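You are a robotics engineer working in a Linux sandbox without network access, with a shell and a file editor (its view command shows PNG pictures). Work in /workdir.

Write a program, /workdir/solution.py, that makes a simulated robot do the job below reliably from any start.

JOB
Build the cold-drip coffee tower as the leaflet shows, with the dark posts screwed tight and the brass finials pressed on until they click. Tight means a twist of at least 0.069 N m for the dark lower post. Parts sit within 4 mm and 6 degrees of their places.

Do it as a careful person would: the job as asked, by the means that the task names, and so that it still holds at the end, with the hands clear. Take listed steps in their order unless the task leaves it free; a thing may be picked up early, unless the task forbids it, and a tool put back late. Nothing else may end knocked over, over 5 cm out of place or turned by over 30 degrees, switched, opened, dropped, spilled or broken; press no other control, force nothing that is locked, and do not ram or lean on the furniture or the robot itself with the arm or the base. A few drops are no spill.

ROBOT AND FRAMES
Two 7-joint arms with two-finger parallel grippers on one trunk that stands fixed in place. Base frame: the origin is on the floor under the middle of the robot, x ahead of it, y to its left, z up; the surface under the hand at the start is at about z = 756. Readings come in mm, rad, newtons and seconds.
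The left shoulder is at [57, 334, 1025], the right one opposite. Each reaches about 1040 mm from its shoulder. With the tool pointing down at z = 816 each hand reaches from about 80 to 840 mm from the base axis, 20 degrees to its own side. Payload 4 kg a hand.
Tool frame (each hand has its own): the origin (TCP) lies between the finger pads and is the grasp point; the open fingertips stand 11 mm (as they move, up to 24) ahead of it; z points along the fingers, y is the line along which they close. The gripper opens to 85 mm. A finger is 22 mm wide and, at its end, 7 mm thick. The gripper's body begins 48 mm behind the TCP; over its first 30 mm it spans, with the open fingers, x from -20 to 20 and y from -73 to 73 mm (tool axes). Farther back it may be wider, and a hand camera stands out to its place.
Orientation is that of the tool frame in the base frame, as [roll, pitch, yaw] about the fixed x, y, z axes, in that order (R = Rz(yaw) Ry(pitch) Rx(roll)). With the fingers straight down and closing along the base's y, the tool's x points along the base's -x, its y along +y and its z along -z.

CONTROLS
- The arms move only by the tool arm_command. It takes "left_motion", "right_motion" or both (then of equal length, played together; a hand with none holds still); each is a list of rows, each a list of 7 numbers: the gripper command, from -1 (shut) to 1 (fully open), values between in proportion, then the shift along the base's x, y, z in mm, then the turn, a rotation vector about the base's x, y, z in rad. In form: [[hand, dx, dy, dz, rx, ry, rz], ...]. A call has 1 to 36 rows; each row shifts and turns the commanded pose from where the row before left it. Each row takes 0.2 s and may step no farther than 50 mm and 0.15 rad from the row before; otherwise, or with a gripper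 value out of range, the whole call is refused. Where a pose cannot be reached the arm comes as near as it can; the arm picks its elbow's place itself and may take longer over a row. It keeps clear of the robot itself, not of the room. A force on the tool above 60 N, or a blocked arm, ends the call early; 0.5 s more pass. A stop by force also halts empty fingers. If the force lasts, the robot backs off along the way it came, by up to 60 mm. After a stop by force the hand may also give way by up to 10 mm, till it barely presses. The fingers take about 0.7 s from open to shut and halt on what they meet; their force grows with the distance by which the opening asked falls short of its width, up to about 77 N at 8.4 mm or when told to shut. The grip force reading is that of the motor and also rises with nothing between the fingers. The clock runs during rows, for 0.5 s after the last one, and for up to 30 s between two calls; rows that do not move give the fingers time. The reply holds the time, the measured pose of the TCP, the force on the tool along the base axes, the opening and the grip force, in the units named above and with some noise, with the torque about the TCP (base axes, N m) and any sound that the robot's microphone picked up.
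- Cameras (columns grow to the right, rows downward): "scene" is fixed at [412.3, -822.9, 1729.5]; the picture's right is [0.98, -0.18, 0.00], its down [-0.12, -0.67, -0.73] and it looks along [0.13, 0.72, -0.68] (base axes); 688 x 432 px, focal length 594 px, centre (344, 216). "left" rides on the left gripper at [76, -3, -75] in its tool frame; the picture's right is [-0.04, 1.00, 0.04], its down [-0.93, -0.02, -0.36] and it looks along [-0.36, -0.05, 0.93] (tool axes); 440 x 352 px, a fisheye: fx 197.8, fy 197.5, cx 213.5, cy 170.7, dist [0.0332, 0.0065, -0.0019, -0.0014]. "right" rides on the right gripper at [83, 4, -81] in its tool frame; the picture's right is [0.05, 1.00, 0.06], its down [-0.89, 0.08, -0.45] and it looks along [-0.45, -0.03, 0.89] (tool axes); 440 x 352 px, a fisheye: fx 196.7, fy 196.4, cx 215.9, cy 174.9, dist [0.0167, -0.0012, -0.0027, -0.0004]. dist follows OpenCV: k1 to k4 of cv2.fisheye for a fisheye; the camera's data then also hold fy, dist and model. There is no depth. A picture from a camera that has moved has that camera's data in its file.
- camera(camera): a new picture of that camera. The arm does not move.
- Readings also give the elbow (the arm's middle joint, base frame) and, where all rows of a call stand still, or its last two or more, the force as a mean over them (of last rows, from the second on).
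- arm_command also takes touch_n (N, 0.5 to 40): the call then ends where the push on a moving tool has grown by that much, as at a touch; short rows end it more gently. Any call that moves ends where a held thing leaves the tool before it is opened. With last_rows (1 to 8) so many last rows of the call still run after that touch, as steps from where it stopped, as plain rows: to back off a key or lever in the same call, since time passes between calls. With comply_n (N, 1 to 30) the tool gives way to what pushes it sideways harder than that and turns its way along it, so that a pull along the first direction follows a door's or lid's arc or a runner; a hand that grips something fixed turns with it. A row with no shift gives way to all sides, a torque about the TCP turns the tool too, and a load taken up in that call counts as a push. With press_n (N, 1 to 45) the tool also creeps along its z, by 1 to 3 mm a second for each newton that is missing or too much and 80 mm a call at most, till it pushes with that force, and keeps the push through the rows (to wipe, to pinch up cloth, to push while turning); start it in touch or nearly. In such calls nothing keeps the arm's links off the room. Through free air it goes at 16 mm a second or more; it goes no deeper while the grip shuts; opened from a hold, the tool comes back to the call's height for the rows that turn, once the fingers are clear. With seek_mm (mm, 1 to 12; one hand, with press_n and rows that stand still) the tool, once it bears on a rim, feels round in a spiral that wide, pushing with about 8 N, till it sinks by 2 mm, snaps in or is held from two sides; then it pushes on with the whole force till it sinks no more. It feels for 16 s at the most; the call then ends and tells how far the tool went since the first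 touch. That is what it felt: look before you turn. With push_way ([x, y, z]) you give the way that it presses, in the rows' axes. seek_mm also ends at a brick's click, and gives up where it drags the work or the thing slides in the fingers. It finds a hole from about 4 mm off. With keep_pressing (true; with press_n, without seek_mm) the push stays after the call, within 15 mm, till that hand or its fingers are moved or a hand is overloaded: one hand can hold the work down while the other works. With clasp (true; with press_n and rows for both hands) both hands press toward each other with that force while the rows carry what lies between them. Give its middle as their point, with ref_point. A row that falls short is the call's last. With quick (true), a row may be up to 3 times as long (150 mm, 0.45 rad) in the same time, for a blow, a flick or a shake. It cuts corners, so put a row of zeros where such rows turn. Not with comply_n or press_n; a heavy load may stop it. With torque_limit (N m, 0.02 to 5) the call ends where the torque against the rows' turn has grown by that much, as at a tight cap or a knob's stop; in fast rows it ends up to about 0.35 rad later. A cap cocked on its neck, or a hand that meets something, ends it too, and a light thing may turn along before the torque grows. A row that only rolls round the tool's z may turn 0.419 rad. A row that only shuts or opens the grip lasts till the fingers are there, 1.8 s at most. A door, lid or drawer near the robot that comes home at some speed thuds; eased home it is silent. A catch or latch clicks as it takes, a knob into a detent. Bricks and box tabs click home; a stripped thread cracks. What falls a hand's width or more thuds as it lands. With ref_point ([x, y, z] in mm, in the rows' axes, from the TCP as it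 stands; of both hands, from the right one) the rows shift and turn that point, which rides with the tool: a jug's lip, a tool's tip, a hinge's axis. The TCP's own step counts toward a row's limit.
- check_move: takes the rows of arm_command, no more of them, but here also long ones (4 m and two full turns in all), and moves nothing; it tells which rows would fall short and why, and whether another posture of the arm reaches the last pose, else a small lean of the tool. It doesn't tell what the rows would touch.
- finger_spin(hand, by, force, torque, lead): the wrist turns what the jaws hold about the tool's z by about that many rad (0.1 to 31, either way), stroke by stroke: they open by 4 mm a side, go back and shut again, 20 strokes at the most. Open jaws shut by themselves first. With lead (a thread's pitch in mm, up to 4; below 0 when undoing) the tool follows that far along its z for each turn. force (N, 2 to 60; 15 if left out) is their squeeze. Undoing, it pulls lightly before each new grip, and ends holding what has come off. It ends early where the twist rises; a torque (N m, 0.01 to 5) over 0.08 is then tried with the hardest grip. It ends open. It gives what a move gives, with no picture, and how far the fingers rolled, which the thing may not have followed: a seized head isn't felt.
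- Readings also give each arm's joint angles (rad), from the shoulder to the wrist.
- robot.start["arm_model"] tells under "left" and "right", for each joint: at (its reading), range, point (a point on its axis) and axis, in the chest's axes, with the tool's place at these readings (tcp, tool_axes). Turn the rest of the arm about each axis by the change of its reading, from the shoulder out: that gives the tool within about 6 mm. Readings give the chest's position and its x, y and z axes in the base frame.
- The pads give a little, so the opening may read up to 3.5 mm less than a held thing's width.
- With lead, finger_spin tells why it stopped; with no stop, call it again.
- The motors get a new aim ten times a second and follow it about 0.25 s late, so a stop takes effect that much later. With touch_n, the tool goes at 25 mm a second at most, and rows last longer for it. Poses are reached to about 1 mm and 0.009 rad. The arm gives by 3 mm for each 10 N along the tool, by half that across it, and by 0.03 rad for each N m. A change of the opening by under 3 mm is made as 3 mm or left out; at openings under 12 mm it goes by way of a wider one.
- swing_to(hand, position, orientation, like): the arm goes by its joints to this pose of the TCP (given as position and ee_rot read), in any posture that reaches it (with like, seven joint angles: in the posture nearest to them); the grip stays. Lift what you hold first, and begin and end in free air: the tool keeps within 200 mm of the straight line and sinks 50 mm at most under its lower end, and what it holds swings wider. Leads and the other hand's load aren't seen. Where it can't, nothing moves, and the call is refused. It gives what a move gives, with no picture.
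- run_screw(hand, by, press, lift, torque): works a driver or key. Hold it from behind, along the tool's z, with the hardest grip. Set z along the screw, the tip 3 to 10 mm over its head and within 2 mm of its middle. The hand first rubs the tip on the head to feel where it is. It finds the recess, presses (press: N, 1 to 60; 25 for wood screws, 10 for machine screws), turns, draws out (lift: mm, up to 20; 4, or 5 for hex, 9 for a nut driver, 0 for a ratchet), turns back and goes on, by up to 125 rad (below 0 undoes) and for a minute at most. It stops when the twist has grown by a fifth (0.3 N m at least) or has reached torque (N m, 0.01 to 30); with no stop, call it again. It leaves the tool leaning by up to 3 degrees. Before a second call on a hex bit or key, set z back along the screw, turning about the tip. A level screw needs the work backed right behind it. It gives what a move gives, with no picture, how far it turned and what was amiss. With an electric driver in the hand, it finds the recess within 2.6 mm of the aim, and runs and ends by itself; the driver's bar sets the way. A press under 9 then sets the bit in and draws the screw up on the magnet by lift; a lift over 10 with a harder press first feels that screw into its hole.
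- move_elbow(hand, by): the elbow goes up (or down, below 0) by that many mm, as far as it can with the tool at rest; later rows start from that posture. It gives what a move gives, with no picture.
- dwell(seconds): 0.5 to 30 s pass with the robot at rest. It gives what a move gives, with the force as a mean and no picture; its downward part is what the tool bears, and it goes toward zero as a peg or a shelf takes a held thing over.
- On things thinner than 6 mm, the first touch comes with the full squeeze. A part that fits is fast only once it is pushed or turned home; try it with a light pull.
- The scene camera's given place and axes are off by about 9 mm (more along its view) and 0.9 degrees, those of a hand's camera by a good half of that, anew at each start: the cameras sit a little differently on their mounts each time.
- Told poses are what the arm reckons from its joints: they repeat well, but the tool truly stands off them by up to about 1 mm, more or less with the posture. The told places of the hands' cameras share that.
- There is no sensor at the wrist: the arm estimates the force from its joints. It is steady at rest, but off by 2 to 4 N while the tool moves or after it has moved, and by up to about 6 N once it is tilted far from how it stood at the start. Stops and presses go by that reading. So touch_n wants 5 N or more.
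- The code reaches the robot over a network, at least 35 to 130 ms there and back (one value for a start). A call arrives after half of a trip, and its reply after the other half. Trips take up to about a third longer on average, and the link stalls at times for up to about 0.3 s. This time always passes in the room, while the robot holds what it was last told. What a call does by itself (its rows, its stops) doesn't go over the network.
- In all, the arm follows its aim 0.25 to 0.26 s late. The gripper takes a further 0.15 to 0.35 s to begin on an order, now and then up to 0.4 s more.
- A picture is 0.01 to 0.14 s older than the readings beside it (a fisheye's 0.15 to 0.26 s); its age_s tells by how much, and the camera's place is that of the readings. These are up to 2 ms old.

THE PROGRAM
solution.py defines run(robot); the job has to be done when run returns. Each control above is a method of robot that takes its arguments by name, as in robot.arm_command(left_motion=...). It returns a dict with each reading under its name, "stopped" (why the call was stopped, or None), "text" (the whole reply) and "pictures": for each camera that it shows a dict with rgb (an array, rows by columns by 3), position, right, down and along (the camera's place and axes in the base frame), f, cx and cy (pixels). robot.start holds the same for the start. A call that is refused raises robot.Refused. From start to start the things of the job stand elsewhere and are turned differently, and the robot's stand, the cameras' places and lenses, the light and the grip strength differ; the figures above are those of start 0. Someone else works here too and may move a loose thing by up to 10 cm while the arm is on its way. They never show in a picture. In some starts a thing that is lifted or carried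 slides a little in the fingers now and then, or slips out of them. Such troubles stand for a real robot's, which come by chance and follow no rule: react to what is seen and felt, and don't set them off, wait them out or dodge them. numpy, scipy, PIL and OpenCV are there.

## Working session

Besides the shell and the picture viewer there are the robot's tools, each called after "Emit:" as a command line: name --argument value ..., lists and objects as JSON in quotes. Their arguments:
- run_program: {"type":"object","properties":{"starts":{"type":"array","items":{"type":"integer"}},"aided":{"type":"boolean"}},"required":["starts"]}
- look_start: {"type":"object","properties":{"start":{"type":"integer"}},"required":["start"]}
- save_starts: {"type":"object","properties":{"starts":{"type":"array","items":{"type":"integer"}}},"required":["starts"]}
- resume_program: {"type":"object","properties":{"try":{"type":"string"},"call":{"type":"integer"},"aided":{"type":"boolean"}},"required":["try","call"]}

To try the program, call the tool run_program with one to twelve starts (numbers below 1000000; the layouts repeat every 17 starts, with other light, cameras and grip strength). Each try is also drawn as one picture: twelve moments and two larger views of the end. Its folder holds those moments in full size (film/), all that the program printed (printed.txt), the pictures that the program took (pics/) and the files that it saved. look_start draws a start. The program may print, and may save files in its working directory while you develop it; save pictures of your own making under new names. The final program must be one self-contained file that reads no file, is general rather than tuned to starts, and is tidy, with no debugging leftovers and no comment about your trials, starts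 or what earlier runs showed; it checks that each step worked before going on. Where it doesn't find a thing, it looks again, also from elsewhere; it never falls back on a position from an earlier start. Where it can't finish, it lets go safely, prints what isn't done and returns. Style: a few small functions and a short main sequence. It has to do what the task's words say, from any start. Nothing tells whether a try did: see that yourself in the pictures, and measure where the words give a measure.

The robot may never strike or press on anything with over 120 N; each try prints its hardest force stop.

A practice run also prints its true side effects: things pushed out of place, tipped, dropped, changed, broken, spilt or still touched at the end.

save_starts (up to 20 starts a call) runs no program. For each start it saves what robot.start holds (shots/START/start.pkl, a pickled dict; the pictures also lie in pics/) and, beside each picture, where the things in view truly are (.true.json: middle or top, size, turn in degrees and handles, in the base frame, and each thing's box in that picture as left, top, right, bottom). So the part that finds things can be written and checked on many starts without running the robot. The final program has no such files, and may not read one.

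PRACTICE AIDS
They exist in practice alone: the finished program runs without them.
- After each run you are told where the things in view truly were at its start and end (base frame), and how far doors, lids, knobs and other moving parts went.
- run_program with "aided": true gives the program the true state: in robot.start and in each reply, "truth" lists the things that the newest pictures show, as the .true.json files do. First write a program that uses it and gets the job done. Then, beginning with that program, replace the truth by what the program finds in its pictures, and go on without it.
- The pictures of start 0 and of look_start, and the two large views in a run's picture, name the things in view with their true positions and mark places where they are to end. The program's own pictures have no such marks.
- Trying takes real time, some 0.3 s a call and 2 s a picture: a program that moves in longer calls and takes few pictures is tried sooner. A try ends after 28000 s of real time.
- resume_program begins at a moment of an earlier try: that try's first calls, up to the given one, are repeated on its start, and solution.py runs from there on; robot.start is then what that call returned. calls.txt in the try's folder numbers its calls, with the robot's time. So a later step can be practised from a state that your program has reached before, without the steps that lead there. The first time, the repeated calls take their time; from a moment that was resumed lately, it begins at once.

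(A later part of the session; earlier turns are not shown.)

```bash
cd /workdir && cat src/f_work.py src/g_steps.py
```

```text
# ---------------------------------------------------------------- choosing a grasp

# Where the pads go on a part: the height up to which they bear on it, and the width between them.
GRIPS = {"dark post": (106, 16.4), "pale post": (108, 16.4), "funnel": (24.8, 50.5), "carafe": (77.2, 43.7),
         "chamber": (80, 54.7), "globe": (89.2, 49.7), "lid": (27.5, 16.4), "filter": (91.3, 12.9),
         "finial": (14.3, 19.4), "shelf": (9.2, 58.5)}
ROLLS = np.radians(np.arange(0, 360, 10))


@dataclass
class Grasp:
    """A way to take a part to a goal; `pick` and `put` are the tool's poses at both."""
    arm: Arm
    width: float
    part: Part
    pick: tuple
    goal: Part
    put: tuple
    cost: float


def opening_for(width):
    return min(width + 13, 85)


@functools.cache
def holds(kind, scale, from_top):
    """Ways to hold a part: their cost, the width, and the tool's pose in the part's frame for each roll round it."""
    found, part, (top, width) = [], Part(kind, np.zeros(3), np.eye(3), scale), np.multiply(GRIPS[kind], scale)
    if kind == "shelf":  # one finger goes into its hole
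        ways = grid(range(-12, 25, 12), [9, 12.5, 15.5, 18], [11], [-47.6, 47.6])
    elif from_top:
        ways = grid(range(-30, 46, 15), [7, 9, 10.5, 11.5, 12.5, 13.5, 15.5, 19, 25], [11], [0])
    else:
        ways = grid(range(-90, 91, 15), [8, 12.5, 22], [5, 7.7, 14], [0])
    for tilt, overlap, inset, aside in ways * [np.pi / 180, scale, scale, scale]:
        Rs = attitude(ROLLS, tilt)
        height = top - overlap + 1 / np.linalg.norm([np.sin(tilt) / 11, np.cos(tilt) / inset], 4)
        positions = height * UP + aside * Rs[:, :, 1] - (fingertip(width) - inset) * Rs[:, :, 2]
        shut, wide = (clearance(hand_spheres(opening, np.array([80, 0, -78])), positions[:1], Rs[:1], [part], -200)[0]
                      for opening in (width, opening_for(width)))
        cost = 0.55 * max(14 - overlap, 0) + (25 - overlap) / 200 + (14 - inset) / 7 * (not from_top) + 0.8 * abs(tilt - 0.05)
        if kind == "shelf":
            from_holes = 1 - np.cos(3 * np.arctan2(aside * Rs[:, 1, 1], aside * Rs[:, 0, 1]))
            found.append((cost + 0.1 * from_holes, width, positions, Rs))
        elif shut > -1 and wide > 1.2:
            found.append((cost + 3 * np.exp((5 - 6 * wide) / 3.5), width, positions, Rs))
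    return found


def hand_cost(arm, floor, others, width, positions, Rs, lift=0):
    """How cramped the hand is in each pose, and the arm there and `lift` above; infinite where they can't be."""
    cost, slack = np.full(len(Rs), np.inf), np.minimum(arm.slack(positions, Rs), arm.slack(positions + lift * UP, Rs))
    shut = hand_spheres(width, arm.lens)
    spheres = np.vstack([hand_spheres(opening_for(width), arm.lens), shut[shut[:, 3] < 4]])
    room = 3 * clearance(spheres, positions, Rs, [], floor) + 1
    able = (slack > 0.03) & (room > 4)
    if able.any():
        room = np.minimum(room[able], clearance(spheres, positions[able], Rs[able], others, 0))
        cost[able] = np.where(room > 1.5, 3 * np.exp(-room / 3.5), np.inf) + 1.5 * np.exp(-slack[able] / 0.12)
    return cost


def grasp_options(bench, arm, hold, parts, goals):
    """The best pairs of poses in which an arm can, with one hold, pick one of the parts up and put it at a goal."""
    cost, width, positions, Rs = hold
    poses, costs = {}, {}
    for place in parts + goals:
        poses[place] = place.foot + positions @ place.R.T, place.R @ Rs
        surroundings = bench.surroundings(place, *([place] if place in parts else parts))
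        top = max(bench.home.at(143 * UP)[2], bench.summit[2] * (across(place.foot, bench.summit) < 100))
        costs[place] = hand_cost(arm, *surroundings, width, *poses[place], top + 23 - place.lowest)
    for part, goal in itertools.product(parts, goals):
        tried = sum(1.5 * (poses[part][1][:, :, 1] @ grasp.pick[1][:, 1]) ** 6
                    for grasp in bench.grasps if across(grasp.part.middle, part.middle) < 15)
        total = (costs[part] + cost + tried)[:, None] + costs[goal]
        if part.kind == "shelf":
            total[np.cos(3 * (ROLLS[:, None] - ROLLS)) < 0.99] = np.inf
        best = (total < np.inf) & ((total == total.min(0)) | (total == total.min(1, keepdims=True)))
        for i, j in zip(*np.nonzero(best)):
            yield Grasp(arm, width, part, (poses[part][0][i], poses[part][1][i]),
                        goal, (poses[goal][0][j], poses[goal][1][j]), total[i, j])


def approach_cost(bench, grasp, place, position, R):
    """How much more cramped the hand is on its way down to a pose than it is there."""
    load = np.pad((place.surface() - position) @ R, ((0, 0), (0, 1)))
    top = bench.hover(np.vstack([hand_spheres(85, grasp.arm.lens), load]), position, R, grasp.part)
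    way = grasp.arm.path(top, (position, R), step=7)
    costs = hand_cost(grasp.arm, *bench.surroundings(place, grasp.part), grasp.width, *way)
    return costs.max() - costs[-1] if costs.max() < np.inf else np.inf


def plan_grasp(bench, parts, goals, from_top=True):
    """The best way for one hand to take one of the parts to one of the goals; None if there is none."""
    from_top = from_top and all(part.upright for part in parts)
    ways = holds(parts[0].kind, bench.home.scale, from_top)
    options = [grasp for arm in bench.arms for hold in ways for grasp in grasp_options(bench, arm, hold, parts, goals)]
    best = None
    for grasp in sorted(options, key=lambda option: option.cost)[:800]:
        if best and best.cost < grasp.cost + 0.15:
            break
        grasp.cost += approach_cost(bench, grasp, grasp.part, *grasp.pick)
        grasp.cost += approach_cost(bench, grasp, grasp.goal, *grasp.put)
        if grasp.cost < (best.cost if best else np.inf):
            best = grasp
    return plan_grasp(bench, parts, goals, False) if from_top and not best else best


# ---------------------------------------------------------------- picking and placing

def approach(bench, arm, position, R, width):
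    arm.grip = arm.opening = opening_for(width)
    bench.travel(arm, position, R)


def take_hold(arm, position, width, tolerance=3):
    """Comes down on a part from just above it and grips it."""
    if arm.move(position, 4, touch_n=8):
        raise Setback("the fingers met something")
    arm.set_grip(width - 7)
    if not -3 < arm.width - width < tolerance:
        raise Setback("the fingers did not close on it")


def release(bench, arm):
    arm.load = None
    arm.set_grip(arm.opening)
    if arm.holds:
        arm.set_grip(opening_for(arm.width))
    bench.rise(arm)


def pick(bench, grasp):
    """Makes sure from near that the part is still there, grips it and lifts it."""
    arm, part, (position, R) = grasp.arm, grasp.part, grasp.pick
    bench.grasps.append(grasp)
    approach(bench, arm, position + max(part.highest + 30 - position[2], 25) * UP, R, grasp.width)
    (seen,), support = fit([part], [bench.look(arm)], bench.besides(part), NUDGED, 4)
    log("seen", seen.foot - part.foot, support, truth_error(seen))  #DBG
    if support < 0.23 or part.shift_to(seen) > 4:
        raise Setback("it is not where it was")
    position = position + seen.middle - part.middle
    take_hold(arm, position, grasp.width, 3 if bench.on_tower(grasp.goal) else 8)
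    bench.loose.remove(part)
    centred = seen.moved(arm.R[:, 1] * ((arm.position - position) @ arm.R[:, 1]))
    arm.load = centred.moved(-arm.position @ arm.R, arm.R.T)
    (image,), _ = fit([centred], [bench.look(arm)], bench.parts, HELD)
    arm.image = image.moved(-arm.position @ arm.R, arm.R.T)
    log("load", image.middle - centred.middle, [0, 0, 0], _, truth_error(centred))  #DBG
    bench.rise(arm)


def slide(bench, arm, view):
    """How far the load has slid down between the fingers since they gripped it."""
    drops = np.arange(-2, 20)
    supports = [fit([arm.image.moved(arm.position - drop * UP, arm.R)], [view], bench.parts, HELD, 1)[1] for drop in drops]
    drop = drops[np.argmax(supports - (0.02 + drops / 600) * (drops > 2))]
    log("load" if drop < 3 else "SLID", [0, 0, int(drop)], [0, 0, 0], max(supports), truth_error(arm.load.moved(arm.position, arm.R)))  #DBG
    return drop * (drop > 2)


def aligned(arm, goal, R, height):
    """The tool's pose, turned as little as may be from R, that has the load at some height over its goal."""
    R = goal.R @ turn(-swing(R @ arm.load.axis @ goal.R)) @ goal.R.T @ R
    if goal.kind == "shelf":
        R = least_turn(goal.R @ (R @ arm.load.R).T) @ R
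    return goal.foot - R @ arm.load.foot + height * UP, R


def lower(arm, goal, R, entry, slid):
    """Lowers the load until it bears, feeling for the way in if it bears too soon; tells whether it is home."""
    home, R = aligned(arm, goal, R, 0)
    arm.reach((home + (entry + slid + 5) * UP, R))
    arm.move(home - 8 * UP, 1.5, touch_n=7)
    log("gap", arm.position - home)  #DBG
    seated = home[2] + max(3.5, slid + 2.5)
    for rows, force, options in [(15, 10, {})] + [(3, force, {"seek_mm": 4}) for force in (10, 10, 22)]:
        if arm.holds and arm.position[2] > seated:
            arm.push(rows, force, **options)
            log("sought", arm.position - home)  #DBG
    if not arm.holds:
        raise Setback("it slipped out of the fingers")
    return arm.position[2] <= max(seated, home[2] + min(0.55 * entry, 8))


def insert(bench, grasp, entry):
    """Lines the load up with its place in the tower and lets go once it is home."""
    arm, R = grasp.arm, grasp.put[1]
    bench.travel(arm, *aligned(arm, grasp.goal, R, entry + 20))
    for _ in range(2):
        view = bench.look(arm)
        tower, support = fit(bench.built, [view], bench.loose + [arm.load.moved(arm.position, arm.R)], NUDGED, trust=0.5)
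        goal = grasp.goal.moved(tower[0].foot - bench.built[0].foot, tower[0].R @ bench.built[0].R.T, bench.built[0].foot)
        log("seat", goal.foot - grasp.goal.foot, np.degrees(rotvec(goal.R @ grasp.goal.R.T))[2], support, truth_error(tower[0]))  #DBG
        if support < 0.22:
            raise Setback("the tower is not where it was")
        if lower(arm, grasp.goal if goal.kind == "shelf" else goal, R, entry, slide(bench, arm, view)):
            bench.built.append(grasp.goal)
            bench.inserted = True
            return release(bench, arm)
        arm.move(np.r_[arm.position[:2], aligned(arm, goal, R, entry + 20)[0][2]], 3)
    raise Setback("it does not go into its place")


def set_down(bench, arm, place, R):
    bench.travel(arm, *aligned(arm, place, R, 32))
    lower(arm, place, R, 12, slide(bench, arm, bench.look(arm)))
    bench.loose.append(place)
    release(bench, arm)


# ---------------------------------------------------------------- fastening

def spin(arm):
    """Spins what is between the fingers; tells whether it began to resist."""
    stopped = arm.call("finger_spin", hand=arm.side, by=31, force=20, torque=0.035, lead=1.5)
    arm.grip = arm.opening
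    arm.unwind()
    return "torque" in stopped


def twist(arm, torque):
    """Turns the hand slowly, bearing down so that the base stays; tells whether the twist rose to the torque at once."""
    position, R = arm.aim
    poses = [(position, turn(-angle * UP) @ R) for angle in np.radians(np.arange(-5, 20).clip(0))]
    stopped = arm.follow(poses, press_n=15, torque_limit=torque)
    log("twist", np.degrees(rotvec(R @ arm.R.T)[2]), stopped)  #DBG
    return bool(re.search("torque|twist", stopped)) and rotvec(R @ arm.R.T)[2] < 0.06


def screw_tight(bench, post):
    """Spins a post down its stud, and tightens it until it has twice stood firm."""
    position, Rs, width = post.at(109 * UP), attitude(ROLLS, 0), 2 * post.radius
    arm = max(bench.arms, key=lambda arm: min(arm.slack(position + 75 * UP, Rs).max(), 0.15))
    approach(bench, arm, position + 30 * UP, Rs[abs(arm.joints(position, Rs)[:, 6]).argmin()], width)
    take_hold(arm, position, width)
    if not any(spin(arm) for _ in range(4)):
        reject(bench, "it does not take the thread")
    arm.set_grip(0)
    if 2 not in itertools.accumulate(int(twist(arm, torque)) for torque in (0.14, 0.14, 0.14, 0.12, 0.1, 0.1)):
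        raise Setback("it does not get tight")
    release(bench, arm)


def press_home(bench, finial):
    """Presses on a finial's ball with the fingertips until it clicks, unless it has done so on being put there."""
    if any(arm.snaps for arm in bench.arms):
        return
    for lean, arm, roll in itertools.product(np.arange(0, 0.5, 0.06), bench.arms, (-np.pi / 2, np.pi / 2)):
        R = arm.leaning(finial.foot, lean, roll)
        position = finial.at(15 * UP) - (fingertip(0) + 8) * R[:, 2]
        if arm.slack(position + 20 * UP, R) > 0:
            break
    arm.grip, arm.opening = 0, opening_for(2 * finial.radius)
    bench.travel(arm, position + 8 * UP, R)
    arm.move(position - 6 * UP, 1.5, touch_n=7)
    for force in (14, 24, 34, 45):
        if not arm.snaps:
            arm.push(10, force)
    release(bench, arm)
    if not arm.snaps:
        raise Setback("it did not click")


# ---------------------------------------------------------------- the job

@dataclass
class Step:
    kind: str
    seat: str  # the kind of part that it goes on
    height: float  # of its foot over the base's
    entry: float  # how far above that it meets its seat's rim
    proud: float = 0  # how far above that it rests until it is fastened
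    fasten: callable = None


STEPS = [
    *[Step("dark post", "stud", 21, 13, 4, screw_tight)] * 3,
    Step("carafe", "base", 20.5, 6),
    Step("funnel", "carafe", 87, 11),
    Step("shelf", "dark post", 127, 37),
    Step("chamber", "shelf", 119, 18),
    Step("filter", "chamber", 123, 77),
    *[Step("pale post", "dark post", 136, 28)] * 3,
    Step("shelf", "pale post", 245, 19),
    *[Step("finial", "pale post", 255.3, 8, 1.2, press_home)] * 3,
    Step("globe", "shelf", 238.5, 17),
    Step("lid", "globe", 320.5, 8),
]


def open_places(bench, step):
    """Where a step's part can go next."""
    base, seats = bench.built[0], np.array([part.foot for part in bench.built if part.kind == step.seat])
    seats = seats[seats[:, 2] > seats[-1, 2] - 10]
    taken = [part.foot for part in bench.built if part.kind == step.kind and KIT[step.kind][0] == 3]
    return [Part(step.kind, np.r_[seat[:2], base.at((step.height + step.proud) * UP)[2]], base.R, base.scale)
            for seat in (seats if KIT[step.kind][0] == 3 else [seats.mean(0)])
            if all(across(seat, foot) > 20 for foot in taken)]


def free_places(bench, part):
    """Roomy places on the board, near the robot, where a part can stand for a while."""
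    spots = bench.home.at(grid(*np.linspace(*BOARD + np.outer([1, -1], [part.radius + 15] * 3), 18)[:, :2].T, [0]))
    room = np.min([other.distance(spots + 10 * UP) for other in bench.fixed[1:] + bench.parts]
                  + [across(spots, riser) - 45 for riser in bench.risers], 0)
    merit = np.minimum(room - part.radius, 70) - across(spots, 400 * X) / 12
    return [Part(part.kind, spots[k], np.eye(3), part.scale) for k in np.argsort(-merit)[:12:3] if room[k] > part.radius + 25]


def better_lies(bench, part, places, goals):
    """Ways to lay a part that lies flat in one of the places, from which a hand can take it to one of the goals."""
    lies = [part.moved(place.foot - part.middle).resting(turn(angle * UP) @ part.R, place.foot[2])
            for place in places for angle in range(6) if abs(part.axis[2]) < 0.2]
    return [lie for lie in lies if plan_grasp(bench, [lie], [goal for goal in goals if goal.kind == part.kind])]


def moving_grasp(bench, part, goals):
    """A grasp that takes a part to a free place: standing if that can be, or else lying better."""
    places = free_places(bench, part)
    grasp = plan_grasp(bench, [part], places)
    if grasp or part.kind != "finial":
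        return grasp or plan_grasp(bench, [part], better_lies(bench, part, places[:1], goals + places))
    # A finial is stubby enough to be gripped any way round, as if it stood.
    standing = part.resting(np.eye(3), part.lowest).moved(1.5 * bench.outward(part))
    grasp = plan_grasp(bench.supposing(part, standing), [standing], places)
    if grasp:
        bench.loose[bench.loose.index(part)] = standing
    return grasp


def next_grasp(bench, step, near=None):
    """The grasp that takes a step's part to its place or, failing that, sets something aside to that end.

    What has fallen on the tower is taken first, and then what does not stand upright.
    """
    parts = list(filter(bench.on_tower, bench.loose))[:1] or [part for part in bench.loose if part.kind == step.kind]
    if not parts:
        raise Setback("it was not found")
    parts = [part for part in parts if not part.upright][:1] or parts
    if near is not None:
        parts = [min(parts, key=lambda part: across(part.middle, near))]
    goals = open_places(bench, step)
    grasp = parts[0].kind == step.kind and plan_grasp(bench, parts, goals)
    for part in sorted(bench.loose, key=lambda part: across(part.middle, parts[0].middle)):
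        if not grasp and part.distance(parts[0].surface()).min() < 15 + part.height / 2:
            grasp = moving_grasp(bench, part, goals)
    if not grasp:
        raise Setback("no hand can get at it")
    return grasp


def reject(bench, why):
    """Counts the newest part of the tower as loose again."""
    bench.loose.append(bench.built.pop())
    bench.inserted = False
    raise Setback(why)


def verify(bench):
    """Looks whether the newest part of the tower sits in its place, and notes how it is centred."""
    views = bench.follow_tower(bench.arms[0])
    part = bench.built[-1]
    (seen,), support = fit([part], views, bench.besides(part), SEATED, 4)
    log("placed", seen.middle - part.middle, np.degrees(swing(seen.axis))[:2], part.shift_to(seen), support, truth_error(part))  #DBG
    if support < 0.28 or part.shift_to(seen) > 6:
        reject(bench, "it does not sit in its place")
    bench.built[-1] = part.moved(0.6 * (seen.middle - part.middle) * [1, 1, 0])


def fetch(bench, step):
    """Looks at a step's part from near, picks it up and puts it into the tower."""
    grasp = next_grasp(bench, step)
    if step.kind == "shelf" and grasp.arm is not bench.arms[0]:
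        bench.follow_tower(grasp.arm)
    bench.revisit(grasp.part.middle, grasp.arm)
    bench.hunt(grasp.part.middle)
    grasp = next_grasp(bench, step, grasp.part.middle)
    log("==", grasp.part.kind, grasp.arm.side, grasp.cost, "tilt", np.degrees(np.arccos(min(1, -grasp.put[1][2, 2]))), grasp.part.foot, grasp.goal.foot)  #DBG
    pick(bench, grasp)
    if not bench.on_tower(grasp.goal):
        set_down(bench, grasp.arm, grasp.goal, grasp.put[1])
        raise Setback("no hand can bring it to its place")
    for arm in bench.arms:
        arm.snaps = 0
    insert(bench, grasp, (step.entry - step.proud) * bench.home.scale)


def add_part(bench, step):
    """Does one step, from where an earlier try at it has got to."""
    if not bench.inserted:
        fetch(bench, step)
    verify(bench)
    if step.fasten:
        part = bench.built[-1]
        step.fasten(bench, part)
        bench.built[-1] = replace(part, foot=np.r_[part.foot[:2], bench.built[0].at(step.height * UP)[2]])
        bench.follow_tower(bench.arms[0])


def shut_off(bench):
    """The parts that the tower would put out of reach before their turn."""
    future, found = copy.copy(bench), {}
    for index, step in enumerate(STEPS):
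        future.loose = [part for part in bench.loose if part.kind in [later.kind for later in STEPS[index:]]]
        places = open_places(future, step)
        for part in future.loose:
            if part.kind == step.kind and part not in found and across(part.middle, bench.summit) < 240:
                nearer = part.moved(-10 * bench.outward(part))
                grasp = plan_grasp(future.supposing(part, nearer), [nearer], places)
                found[part] = not grasp or grasp.cost > 6
        future.built = future.built + places[:1]
    return list(filter(found.get, found))


def set_aside(bench, part):
    """Takes a part to a free place, if a hand can."""
    bench.revisit(part.middle, bench.nearer_arm(part.middle))
    bench.hunt(part.middle)
    parts = [other for other in bench.loose if other.kind == part.kind and across(other.middle, part.middle) < 20]
    grasp = parts and plan_grasp(bench, parts, free_places(bench, part))
    if grasp:
        log("==", "ASIDE" + grasp.part.kind, grasp.arm.side, grasp.cost, "tilt", np.degrees(np.arccos(min(1, -grasp.put[1][2, 2]))), grasp.part.foot, grasp.goal.foot)  #DBG
        pick(bench, grasp)
        set_down(bench, grasp.arm, grasp.goal, grasp.put[1])


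def let_go(bench):
    """Puts back what the working hand still holds, and takes that hand out from among the things."""
    arm = bench.arms[0]
    if arm.load and arm.holds:
        bench.rise(arm)
        return set_down(bench, arm, bench.grasps[-1].part, bench.grasps[-1].pick[1])
    if arm.load:
        lost, goal = arm.load.moved(arm.position, arm.R), bench.grasps[-1].goal
        bench.loose.append(goal if across(lost.foot, goal.foot) < 10 else lost)
    release(bench, arm)


def persist(bench, action, subject):
    """Does something; after a setback, looks at things anew and tries again."""
    for attempt in range(8):
        try:
            if attempt:
                spot = np.r_[bench.arms[0].position[:2], bench.home.foot[2]]
                let_go(bench)
                bench.follow_tower(bench.arms[0])
                bench.revisit(spot, bench.arms[0])
                bench.hunt(spot)
            return action(bench, subject)
        except Setback as setback:
            log("SETBACK", setback)  #DBG
            trouble = setback
    raise trouble


def withdraw(bench):
    """Lets go of anything that is still held, at the worst right below the hand, and takes the hands to rest."""
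    arm = bench.arms[0]
    with suppress(Setback):
        let_go(bench)
    with suppress(Setback):
        if arm.load:
            arm.move(np.r_[arm.position[:2], bench.table], 3, touch_n=7)
            release(bench, arm)
        bench.travel(arm, *arm.rest)


def run(robot):
    bench, steps = Bench(robot), list(STEPS)
    try:
        bench.survey()
        bench.hunt(bench.summit)
        for part in shut_off(bench):
            persist(bench, set_aside, part)
        while steps:
            bench.grasps, bench.inserted = [], False
            persist(bench, add_part, steps[0])
            steps.pop(0)
    except Setback as setback:
        print(f"Not done: {', '.join(step.kind for step in steps)}. Stopped at the first of these: {setback}.")
    if bench.built:
        withdraw(bench)
```

```bash
cd /workdir && cat dev/wrap.py dev/sm.py dev/lg.sh; cat dev/common.py; ls runs | tail -15; ls runs/*021*18* 2>/dev/null | head
```

```text
# ---- development wrapper
import pickle as _pickle, time as _time, traceback as _tb
np.set_printoptions(suppress=True, precision=1, linewidth=200)
_KIND = {'tower base': 'base', 'pale upper post': 'pale post', 'dark lower post': 'dark post', 'round shelf': 'shelf', 'small glass carafe': 'carafe', 'china funnel': 'funnel',
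         'glass brew chamber': 'chamber', 'lift-out filter': 'filter', 'glass water globe': 'globe', 'globe lid': 'lid', 'brass finial': 'finial'}
_S = dict(n=0, truth=[], f=None, pics=[], last=None)


def log(*a, quiet=False):
    print(f"[{_S['n']}]" + ' ~' * bool(quiet), *[round(float(x), 2) if isinstance(x, (float, np.floating)) else x for x in a], file=_S['f'], flush=True)


def truth_error(part):
    c = [t for t in _S['truth'] if _KIND.get(t['name']) == part.kind]
    if not c: return 'T?'
    t = min(c, key=lambda t: np.linalg.norm(t['centre'] - part.middle))
    e = t['centre'] - part.middle
    if np.linalg.norm(e) > 30: return 'T?'
    if t['tilt'] < 3: e[2] = t['foot_top_z'][0] - part.foot[2]
    return f"T{e}" + (f"t{t['tilt']}" if t['tilt'] else '')


class _Proxy:
    def __init__(self, robot): self._r = robot

    def __getattr__(self, name):
        f = getattr(self._r, name)
        if name in ('start', 'Refused'): return f

        def call(**kw):
            r = f(**kw); _S['n'] += 1
            if r.get('truth'): _S['truth'] = r['truth']
            if name == 'camera':
                s, q = kw['camera'], _S['last']; p = dict(r['pictures'][s]); p['rgb'] = cv2.imencode('.png', p['rgb'])[1]
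                _S['pics'].append(dict(n=_S['n'], picture=p, side=s, truth=_S['truth'], opening=q.get(s + '_width'), position=q.get(s + '_position'), rot=q.get(s + '_ee_rot'), state=_state()))
                return r
            _S['last'] = r
            s = kw.get('hand') or ('left' if 'left_motion' in kw else 'right')
            extra = [l for l in r['text'].split('\n') if l and not l.startswith(('left', 'right', 'chest', 'time', 'truth', 'stops so far'))]
            if name != 'dwell' or extra:
                rows = kw.get(s + '_motion'); opts = {k: v for k, v in kw.items() if k in ('touch_n', 'press_n', 'seek_mm', 'comply_n', 'by', 'torque_limit')}
                log('   .', name[:6], s[0], f"{len(rows)}r g{(rows[-1][0] + 1) * 42.5:.0f}" if rows else '', opts or '', f"t{r['time']:.0f}", np.array(r[s + '_position']), 'F', np.array(r[s + '_force']), 'w', r[s + '_width'], r[s + '_gripper_force'], 'q3', r[s + '_joint angles'][2], 'q7', r[s + '_joint angles'][6], 'tz', r[s + '_torque'][2], extra or '')
            return r
        return call


def _state():
    b = _S.get('bench')
    return b and dict(error={a.side: a.camera_error for a in b.arms}, load={a.side: a.load and dict(a.load.__dict__) for a in b.arms}, table=b.table, fixed=[dict(f.__dict__) for f in b.fixed],
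                      built=[dict(p.__dict__) for p in b.built], loose=[dict(p.__dict__) for p in b.loose])


_run, _init = run, Bench.__init__


def _init2(self, robot): _init(self, robot); _S['bench'] = self


Bench.__init__ = _init2


def run(robot):
    _S['f'] = open('log.txt', 'w'); t0 = _time.process_time()
    try:
        _run(_Proxy(robot))
    except Exception:
        log(_tb.format_exc()); print(_tb.format_exc()[-300:])
    finally:
        log('cpu', _time.process_time() - t0)
        _pickle.dump(_S['pics'], open('views.pkl', 'wb'))
# anomalies of runs: sm.py <run prefix> [starts]
import sys, re, glob, numpy as np
def nums(s): return [float(x) for x in re.findall(r'-?\d+\.?\d*(?:e-?\d+)?', s)]
def short(l):
    l = re.sub(r"stopped in row (\d+) \((left|right) hand\): ", r"stop\1 ", l); l = re.sub(r"the (left|right) tool went since the first touch", "went", l)
    l = re.sub(r"'stops so far: \d+',? ?", "", l); l = re.sub(r" +", " ", l).replace("[ ", "[").replace(" ]", "]").replace("'", "").replace('arm_co ', '').replace('fingers rolled: ', '')
    l = re.sub(r" q3 \S+ q7 \S+ tz \S+", "", l); l = re.sub(r"(\d)\.(?=[ \]])", r"\1", l).replace('SETBACK', '!!')
    return re.sub(r"; the commanded pose.*", "", l)[:170]
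stats = {}
for d in sorted(glob.glob(f'/workdir/runs/{sys.argv[1]}_start*'), key=lambda d: int(d.split('start')[1])):
    if sys.argv[2:] and d.split('start')[1] not in sys.argv[2:]: continue
    out = []; kind = ''; shown = ''; q3 = q7 = 0; sets = 0
    for l in re.sub(r"'stops so far[^']*',? ?", '', open(d + '/log.txt').read()).split('\n'):
        m = re.match(r'\[(\d+)\] (~)? *(\S+) ?(.*)', l)
        if not m:
            if l: out.append(l[:150])
            continue
        n, quiet, tag, rest = m.groups(); body, _, T = rest.partition(' T'); v = nums(body); t = np.array(nums(T)[:3] or [0]); tilt = (nums(T)[3:] or [0])[0]; err = np.linalg.norm(t); bad = False
        if tag == '==': kind = rest.split(' tilt')[0] + ' t' + rest.split('tilt ')[1].split('.')[0]; bad = 'ASIDE' in rest or v[0] > 4.5 or v[1] > 40
        elif tag == '.':
            q3 = max(q3, abs(nums(rest.split('q3')[1])[0]))
            if 'q7' in rest: q7 = max(q7, abs(nums(rest.split('q7')[1])[0]) * ('finger' not in rest))
            x = re.sub(r"'(stops so far|fingers rolled|strokes): [\d.]+'|'heard: snap'|'stopped: the twist[^']*'|\"stopped in row[^\"]*changed by as much[^\"]*\"|'stopped in row[^']*(torque|twist)[^']*'|[\[\], ]", '', rest[rest.index('q3'):].partition('[')[2])
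            bad = bool(x) and ('seek_mm' not in rest or 'thud' in rest or 'above' in rest)
        elif tag in ('SETBACK', 'SLID', 'sought', 'Traceback'): bad = True; sets += tag == 'SETBACK'
        elif tag in ('found', 'revisit'): bad = (not quiet and (v[-1] < 0.42 or err > 2 or tag == 'found' and int(n) > 56)) or err > 3.5
        elif tag == 'seen': bad = v[3] < 0.36 or err > 2.5
        elif tag == 'load': bad = err > 2.8 or tilt > 2 and 'chamber' not in kind or v[6] < 0.27
        elif tag == 'seat': bad = v[4] < 0.4 or err > 2.8
        elif tag == 'tower': bad = v[4] < 0.45 or err > 2.5 or abs(v[3]) > 3 or np.hypot(*v[:2]) > 4
        elif tag == 'placed': bad = v[5] > 3.8 or v[6] < 0.4 or err > 2.8 or tilt > 2
        elif tag == 'gap': bad = v[2] > 2.2 or v[2] < -3.2
        if tag in ('seen', 'load', 'seat', 'tower', 'placed') and err < 3: stats.setdefault(tag, []).append(v[-1])
        if bad and sets < 7:
            if shown != kind: out.append('\n  <' + kind + '>'); shown = kind
            if tag != '==': out.append(short(l))
    print('##', d.split('start')[1], f'q3 {q3} q7 {q7} setbacks {sets}', '|'.join(out))
print({k: np.percentile(v, [0, 3, 50]).round(2).tolist() for k, v in stats.items()})
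#!/bin/bash
# lg.sh run [all]: condensed log
if [ -z "$2" ]; then grep -v "^\[[0-9]*\]    \..*[0-9] $" runs/$1/log.txt | grep -v '] ~'; else cat runs/$1/log.txt; fi | sed -E "s/stopped in row ([0-9]+) \((left|right) hand\): /stop\1 /; s/the force on the tool changed by as much as was asked; the commanded pose now lies on the row's line, as far along as the tool got/TOUCH/; s/the (left|right) tool went since the first touch/went/; s/arm_co //; s/ +/ /g; s/q3 -?[0-9.]+ //; s/'//g" | cut -c1-250
import sys, glob, pickle, time, json
sys.path.insert(0, '/workdir/dev')
for f in sorted(glob.glob('/workdir/src/*.py')): exec(compile(open(f).read(), f, 'exec'))
np.set_printoptions(suppress=True, precision=2, linewidth=160)
KIND = {'tower base': 'base', 'pale upper post': 'pale post', 'dark lower post': 'dark post', 'round shelf': 'shelf', 'small glass carafe': 'carafe', 'china funnel': 'funnel',
        'glass brew chamber': 'chamber', 'lift-out filter': 'filter', 'glass water globe': 'globe', 'globe lid': 'lid', 'brass finial': 'finial'}
def mkview(p, err=np.zeros(6)):
    r, s = p['r'], p['side']
    v = View(p, (np.array(r[s + '_position']), Rotation.from_euler('xyz', r[s + '_ee_rot']).as_matrix()), r[s + '_width'], err); v.side = s
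    return v
def true_parts(truth):
    s = [t for t in truth if t['name'] == 'tower base'][0]['size'][0] / 170
    return [Part(KIND[t['name']], np.array([*t['centre'][:2], t['foot_top_z'][0]]), turn(UP * np.radians(t['yaw'] + 90)), s) for t in truth if t['tilt'] == 0 and t['name'] in KIND]
def draw(v, parts, k=2, box=None, col=(0, 255, 0)):
    im = cv2.resize(v.picture['rgb'], None, fx=k, fy=k, interpolation=cv2.INTER_CUBIC)
    for p in parts:
        for u in v.project(p.outline(v.eye)[0]):
            x, y = np.round((u + .5) * k - .5).astype(int)
            if 0 <= x < im.shape[1] and 0 <= y < im.shape[0]: im[y, x] = col
    if box is not None:
        c = (v.project(box[0]) * k).astype(int); h = box[1]
        im = np.pad(im, ((2000, 2000), (2000, 2000), (0, 0)))[2000 + c[1] - h:2000 + c[1] + h, 2000 + c[0] - h:2000 + c[0] + h]
    return im[::-1, ::-1].copy()
def sheet(ims, n, name='/workdir/dev/a.png'):
    ims = list(ims) + [0 * ims[0]] * (-len(ims) % n)
    cv2.imwrite(name, np.vstack([np.hstack(ims[i:i + n]) for i in range(0, len(ims), n)])[:, :, ::-1])
def load9(s):
    D = pickle.load(open(f'/workdir/runs/009_start{s}/pics.pkl', 'rb')); E = pickle.load(open('/workdir/dev/cal9.pkl', 'rb'))
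    V = []
    for p in D['pics']:
        v = mkview(p, E[s, p['side']])
        if all(np.linalg.norm(v.eye - w.eye) > 10 for w in V): V.append(v)
    return V, true_parts(D['start']['truth']), D['start']['truth']
S10 = [5, 8, 9, 10, 11, 12, 13, 14, 15, 16]
def load10(s):
    import os
    D = pickle.load(open(f'/workdir/runs/010_start{s}/pics.pkl', 'rb')); V = []
    for p in D['pics']:
        v = View(p['picture'], p['tool'], p['opening'], np.zeros(6)); v.side = p['side']; V.append(v)
    f = f'/workdir/runs/010_start{s}/cal.pkl'
    if not os.path.exists(f):
        E = {}; P = {}
        for side in ('left', 'right'):
            E[side], pairs = calibrate([v for v in V if v.side == side]); P[side] = triangulate(pairs)
        pickle.dump((E, P), open(f, 'wb'))
    E, P = pickle.load(open(f, 'rb'))
    for v in V: v.correct(E[v.side])
    return V, true_parts(D['truth']), D['truth'], P
def load_run(name):
    return pickle.load(open(f'/workdir/runs/{name}/views.pkl', 'rb'))
def view_of(p):
    pic = dict(p['picture']); pic['rgb'] = cv2.imdecode(pic['rgb'], 1)
    return View(pic, (np.array(p['position']), Rotation.from_euler('xyz', p['rot']).as_matrix()), p['opening'], p['state']['error'][p['side']])
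def truth_of(p, part):
    c = [t for t in p['truth'] if KIND.get(t['name']) == part.kind]
    t = min(c, key=lambda t: np.linalg.norm(t['centre'] - part.middle), default=None)
    return t if t and np.linalg.norm(t['centre'] - part.middle) < 30 else None
def log(*a, quiet=False):
    if not quiet: print(*[round(float(x), 2) if isinstance(x, (float, np.floating)) else x for x in a])
def truth_error(p): return ''
class Rb: pass
def bench_at(name, n, P=None):
    """bench state at the first picture with call number >= n; also all records"""
    P = P or load_run(name); p = [p for p in P if p['n'] >= n and p['state']['built']][0]; S = p['state']; first = [p for p in P if p['state']['built']][0]['state']
    r = Rb(); r.start = pickle.load(open(f"/workdir/shots/{int(name.split('start')[1]) % 17}/start.pkl", 'rb'))
    B = Bench(r); B.home = Part(**first['built'][0]); B.table = S['table']; B.built = [Part(**d) for d in S['built']]; B.loose = [Part(**d) for d in S['loose']]
    B.risers = [d['foot'] for d in first['loose'] if d['kind'] == 'shelf']
    for f in S['fixed']: b = Box.__new__(Box); b.__dict__ = f; B.fixed.append(b)
    for q in P: q['state']['error'] = S['error']
    return B, P
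def views_in(B, P, a, b):
    V = [view_of(p) for p in P if a <= p['n'] <= b]
    for v in V: v.classify(B.home.at(grid(*np.linspace(*BOARD, 30)[1:-1, :2].T, [0])))
    return V
def survey_views(B, P, board=False):
    V = views_in(B, P, 0, max(p['n'] for p in P if not p['state']['built']))
    if not board:
        for v in V: v.classify(grid(np.arange(450, 720, 15), np.arange(-300, 350, 15), [765]))
    return V
018_start16
019_start16
020_start7
021_start18
021_start23
021_start24
021_start25
021_start26
021_start28
021_start29
021_start30
021_start31
021_start32
021_start33
021_start34
calls.txt
film
film.png
log.txt
pics
printed.txt
solution.py
views.pkl
```

```bash
cd /workdir && grep -l "leant" runs/*/log.txt; for s in 18:505,516 23:428,436 23:464,471 34:514,521 34:538,546; do echo "-- $s"; awk -F'[][]' -v r=${s#*:} 'BEGIN{split(r,a,",")} $2>=a[1] && $2<=a[2]' runs/021_start${s%:*}/log.txt | cut -c1-170; done; sed -n 508,513p runs/021_start18/calls.txt | cut -c1-400; python - <<'E'
import pickle
s=pickle.load(open('/workdir/shots/0/start.pkl','rb'))
print(s.keys()); import json; print(json.dumps(s['arm_model']['left'],default=str)[:1500])
E
```

```text
runs/021_start18/log.txt
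runs/021_start23/log.txt
runs/021_start34/log.txt
-- 18:505,516
[505]    . arm_co l 16r g32  t1425 [622.  -49.1 952.9] F [-0.8 -0.9  1.7] w 31.9 0.0 q3 -0.03 q7 -0.01 tz -0.02 
[507]    . arm_co l 16r g32  t1429 [621.6 -49.1 953.8] F [-0.1 -1.1  1.3] w 31.9 0.0 q3 -0.42 q7 1.84 tz -0.16 
[508] ~   revisit lid [ 0.2  0.  -0. ] 0.69 T[-1.4 -1.2  0.9]
[508] ~   revisit finial [ 0.1  0.2 -0. ] 0.78 T[-0.4 -0.6  0.9]
[508] == finial left 4.23 tilt 45.0 [641.4 -62.4 767.1] [ 614.7  230.2 1018.3]
[509]    . arm_co l 19r g32  t1433 [642.5 -52.5 819.5] F [-1.1 -0.5  1.3] w 31.9 0.2 q3 -0.65 q7 1.62 tz -0.02 
[510] seen [-0.6 -0.2  0. ] 0.55 T[ 0.2 -0.4  0.9]
[511]    . arm_co l 7r g32 {'touch_n': 8} t1435 [647.9 -55.1 806.5] F [-2.  -1.4  2. ] w 31.9 0.0 q3 -0.66 q7 1.65 tz 0.18 ['the left forearm leant on something, up to 29
[512]    . arm_co l 1r g12  t1437 [647.5 -55.4 807.3] F [-2.3 -1.   1.4] w 18.2 29.6 q3 -0.66 q7 1.65 tz 0.17 ['the left forearm leant on something, up to 29 N']
[513] load [-0.  -0.1  0.8] [0, 0, 0] 0.41 T[-0.4 -1.5  1.7]
[514]    . arm_co l 11r g12  t1440 [642.1 -52.4 954. ] F [-1.6 -1.3  0.8] w 18.2 29.0 q3 -0.67 q7 1.48 tz 0.06 ['the left forearm leant on something, up to 29 N']
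[515]    . arm_co l 17r g12  t1444 [ 610.9  237.6 1083.9] F [-1.2 -0.6  1.1] w 18.2 29.1 q3 -0.66 q7 1.47 tz 0.01 
[516] seat [-0.8 -0.5  0. ] -0.02 0.58 T[ 0.5 -0.4  0.8]
[516] load [0, 0, 1] [0, 0, 0] 0.41 T[ 0.8 -1.3  2.2]
-- 23:428,436
[428] ~   revisit finial [-0.   0.2 -0. ] 0.79 T[-0.3 -1.3 -0.1]
[428] ~   revisit finial [0.  0.1 0. ] 0.78 T[-0.9 -1.4 -0.1]
[428] == finial left 3.84 tilt 45.0 [ 495.3 -219.7  756.1] [ 625.2  146.  1017.1]
[429]    . arm_co l 22r g33  t1362 [ 496.6 -211.2  809. ] F [1.8 2.7 1.3] w 32.8 0.0 q3 -0.64 q7 1.52 tz -0.03 
[430] seen [-0.4 -0.3  0. ] 0.55 T[ 0.1 -1.  -0.2]
[431]    . arm_co l 7r g33 {'touch_n': 8} t1364 [ 495.4 -211.7  782.8] F [2.4 2.5 0.9] w 32.8 0.0 q3 -0.65 q7 1.55 tz 0.17 
[432]    . arm_co l 1r g13  t1366 [ 495.7 -210.6  782.8] F [2.4 2.4 1. ] w 19.9 54.5 q3 -0.65 q7 1.55 tz 0.21 ['the left forearm leant on something, up to 5 N']
[433] load [ 0.1  0.5 -0.1] [0, 0, 0] 0.44 T[-0.1 -0.2 -0.1]
[434]    . arm_co l 11r g13  t1369 [ 495.6 -211.1  948. ] F [ 0.6  2.6 -0.6] w 19.9 54.7 q3 -0.59 q7 1.35 tz 0.09 ['the left forearm leant on something, up to 5 N']
[435]    . arm_co l 18r g13  t1373 [ 622.2  154.5 1070.1] F [ 2.3  2.5 -0.1] w 19.9 54.3 q3 -0.57 q7 1.4 tz -0.23 
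[436] seat [-0.6 -0.5  0. ] 0.03 0.62 T[ 1.4 -0.5 -0.2]
[436] load [0, 0, 2] [0, 0, 0] 0.25 T[ 0.3  0.2 -0.4]
-- 23:464,471
[465]    . arm_co l 16r g32  t1439 [ 578.1 -128.1  949.7] F [0.8 2.4 0.7] w 32.0 0.0 q3 -0.37 q7 1.87 tz -0.03 
[466] ~   revisit lid [ 1.1  1.  -0. ] 0.69 T[ 0.3 -1.9 -0.1]
[466] ~   revisit finial [ 0.  -0.2  0. ] 0.79 T[-1.  -1.1 -0.2]
[466] == finial left 3.9 tilt 45.0 [ 597.  -144.9  756.2] [ 531.5   87.8 1017.2]
[467]    . arm_co l 19r g33  t1444 [ 600.7 -137.   812.4] F [0.7 3.4 0.8] w 32.0 0.1 q3 -0.58 q7 1.66 tz 0.26 ['the left forearm leant on something, up to 12 N', 'heard: 
[468] seen [-0.3 -0.2  0. ] 0.54 T[-0.6 -0.9 -0.2]
[469]    . arm_co l 8r g33 {'touch_n': 8} t1447 [ 611.5 -143.   811. ] F [1.5 2.7 0.1] w 32.0 0.2 q3 -0.59 q7 1.69 tz 0.06 ['the left forearm leant on something, up to 52
[469] SETBACK the fingers met something
[470]    . arm_co l 1r g33  t1448 [ 611.7 -143.1  810.9] F [0.9 2.6 0. ] w 32.0 0.1 q3 -0.59 q7 1.69 tz 0.09 ['the left forearm leant on something, up to 6 N', 'hardest p
[471]    . arm_co l 10r g33  t1450 [ 611.2 -141.7  944.7] F [0.9 3.5 0.1] w 32.0 0.1 q3 -0.59 q7 1.54 tz -0.02 ['the left forearm leant on something, up to 6 N', 'hardest
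-- 34:514,521
[514]    . arm_co l 16r g33  t1659 [ 598.9 -168.   967.1] F [ 0.1 -1.8  0.9] w 32.7 0.0 q3 -0.18 q7 -0.07 tz -0.06 
[516]    . arm_co l 16r g33  t1663 [ 598.8 -168.1  966.8] F [ 0.1 -2.3  0.3] w 32.7 0.0 q3 -0.52 q7 1.81 tz 0.03 
[517] ~   revisit finial [ 0.9  0.5 -0. ] 0.78 T?
[517] == finial left 3.58 tilt 45.0 [ 640.  -212.9  767.3] [ 656.8  146.9 1037. ]
[518]    . arm_co l 21r g33  t1669 [ 649.6 -208.6  852.5] F [ 2.5 -5.   1.7] w 32.7 0.1 q3 -0.72 q7 1.24 tz -0.37 ['the left forearm leant on something, up to 51 N', 'hea
[518] SETBACK stopped in row 21 (left hand): the arm was blocked (forearm on something outside); the commanded pose is now the measured one
[519]    . arm_co l 1r g33  t1670 [ 649.7 -208.6  852.6] F [ 2.4 -5.   2. ] w 32.7 0.0 q3 -0.72 q7 1.24 tz -0.36 ['the left forearm leant on something, up to 5 N', 'harde
[520]    . arm_co l 9r g33  t1672 [ 648.8 -208.   960.7] F [ 1.9 -4.4  2.8] w 32.7 0.1 q3 -0.7 q7 1.13 tz -0.26 ['the left forearm leant on something, up to 5 N', 'hardes
[521]    . move_e l  {'by': 150} t1674 [ 649.  -208.2  961.2] F [ 2.4 -4.6  1.9] w 32.7 0.1 q3 -0.2 q7 1.36 tz -0.38 ['hardest press of base, trunk or arm so far: 43 N']
-- 34:538,546
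[538]    . arm_co l 16r g33  t1707 [ 598.6 -168.5  966.3] F [ 1.5 -2.3  1.6] w 32.7 0.1 q3 0.65 q7 -1.76 tz -0.03 ['hardest press of base, trunk or arm so far: 43 N']
[539] ~   revisit finial [0. 0. 0.] 0.77 T?
[539] == finial left 3.65 tilt 45.0 [ 639.6 -212.9  767.3] [ 656.4  147.  1037. ]
[540]    . arm_co l 22r g33  t1713 [ 631.7 -211.1  822. ] F [ 1.1 -0.3  1.8] w 32.7 0.0 q3 0.71 q7 -0.86 tz 0.2 ['hardest press of base, trunk or arm so far: 43 N']
[541] seen [-0.3 -0.3  0. ] 0.54 T?
[542]    . arm_co l 8r g33 {'touch_n': 8} t1715 [ 630.8 -210.9  793.7] F [-1.  -0.8  1.3] w 32.7 0.0 q3 0.71 q7 -0.88 tz 0.25 ['hardest press of base, trunk or arm so far
[543]    . arm_co l 1r g13  t1717 [ 630.7 -210.7  793.6] F [-1.1 -0.8  1.2] w 20.5 59.5 q3 0.71 q7 -0.88 tz 0.26 ['hardest press of base, trunk or arm so far: 43 N']
[544] load [ 0.2 -0.   0.4] [0, 0, 0] 0.4 T?
[545]    . arm_co l 11r g13  t1720 [ 630.7 -210.3  963.9] F [-1.  -1.   1.6] w 20.5 59.0 q3 0.7 q7 -0.76 tz 0.32 ['hardest press of base, trunk or arm so far: 43 N']
[546]    . arm_co l 17r g13  t1724 [ 652.6  155.3 1091.5] F [ 2.1 -4.7  2.6] w 20.5 58.9 q3 -0.53 q7 1.35 tz -0.16 ['hardest press of base, trunk or arm so far: 43 N']
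508 1428.6 s camera
509 1433.3 s arm_command
510 1433.4 s camera
511 1435.4 s arm_command
512 1437.0 s arm_command
513 1437.1 s camera
dict_keys(['stopped', 'text', 'time', 'left_position', 'left_ee_rot', 'left_force', 'left_torque', 'left_width', 'left_gripper_force', 'left_joint angles', 'left_elbow', 'right_position', 'right_ee_rot', 'right_force', 'right_torque', 'right_width', 'right_gripper_force', 'right_joint angles', 'right_elbow', 'chest position', 'chest axes', 'pictures', 'arm_model'])
{"at": [-0.66357, 0.4948, -1.22487, 1.52873, 0.46792, 1.44583, 2.56092], "range": [[-3.05433, 3.05433], [-2.19911, 2.19911], [-3.05433, 3.05433], [0.03491, 2.53073], [-3.05433, 3.05433], [-2.04204, 2.04204], [-3.05433, 3.05433]], "point": [[60.0, 330.0, -128.4], [56.7, 334.2, 0.0], [131.5, 400.8, 185.1], [207.3, 457.4, 373.1], [377.4, 338.9, 350.2], [465.2, 281.0, 337.0], [465.2, 280.9, 169.6]], "axis": [[0.0, 0.0, -1.0], [-0.6159, 0.7878, 0.0], [0.3741, 0.2924, 0.8801], [0.4435, 0.777, -0.4467], [0.8294, -0.5447, -0.1239], [0.549, 0.8358, 0.0009], [0.001, 0.0004, -1.0]], "slides": [false, false, false, false, false, false, false], "tcp": [465.4, 281.0, 27.5], "tool_axes": [[-1.0, 0.0006, -0.001], [0.0006, 1.0, 0.0004], [0.001, 0.0004, -1.0]]}
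```

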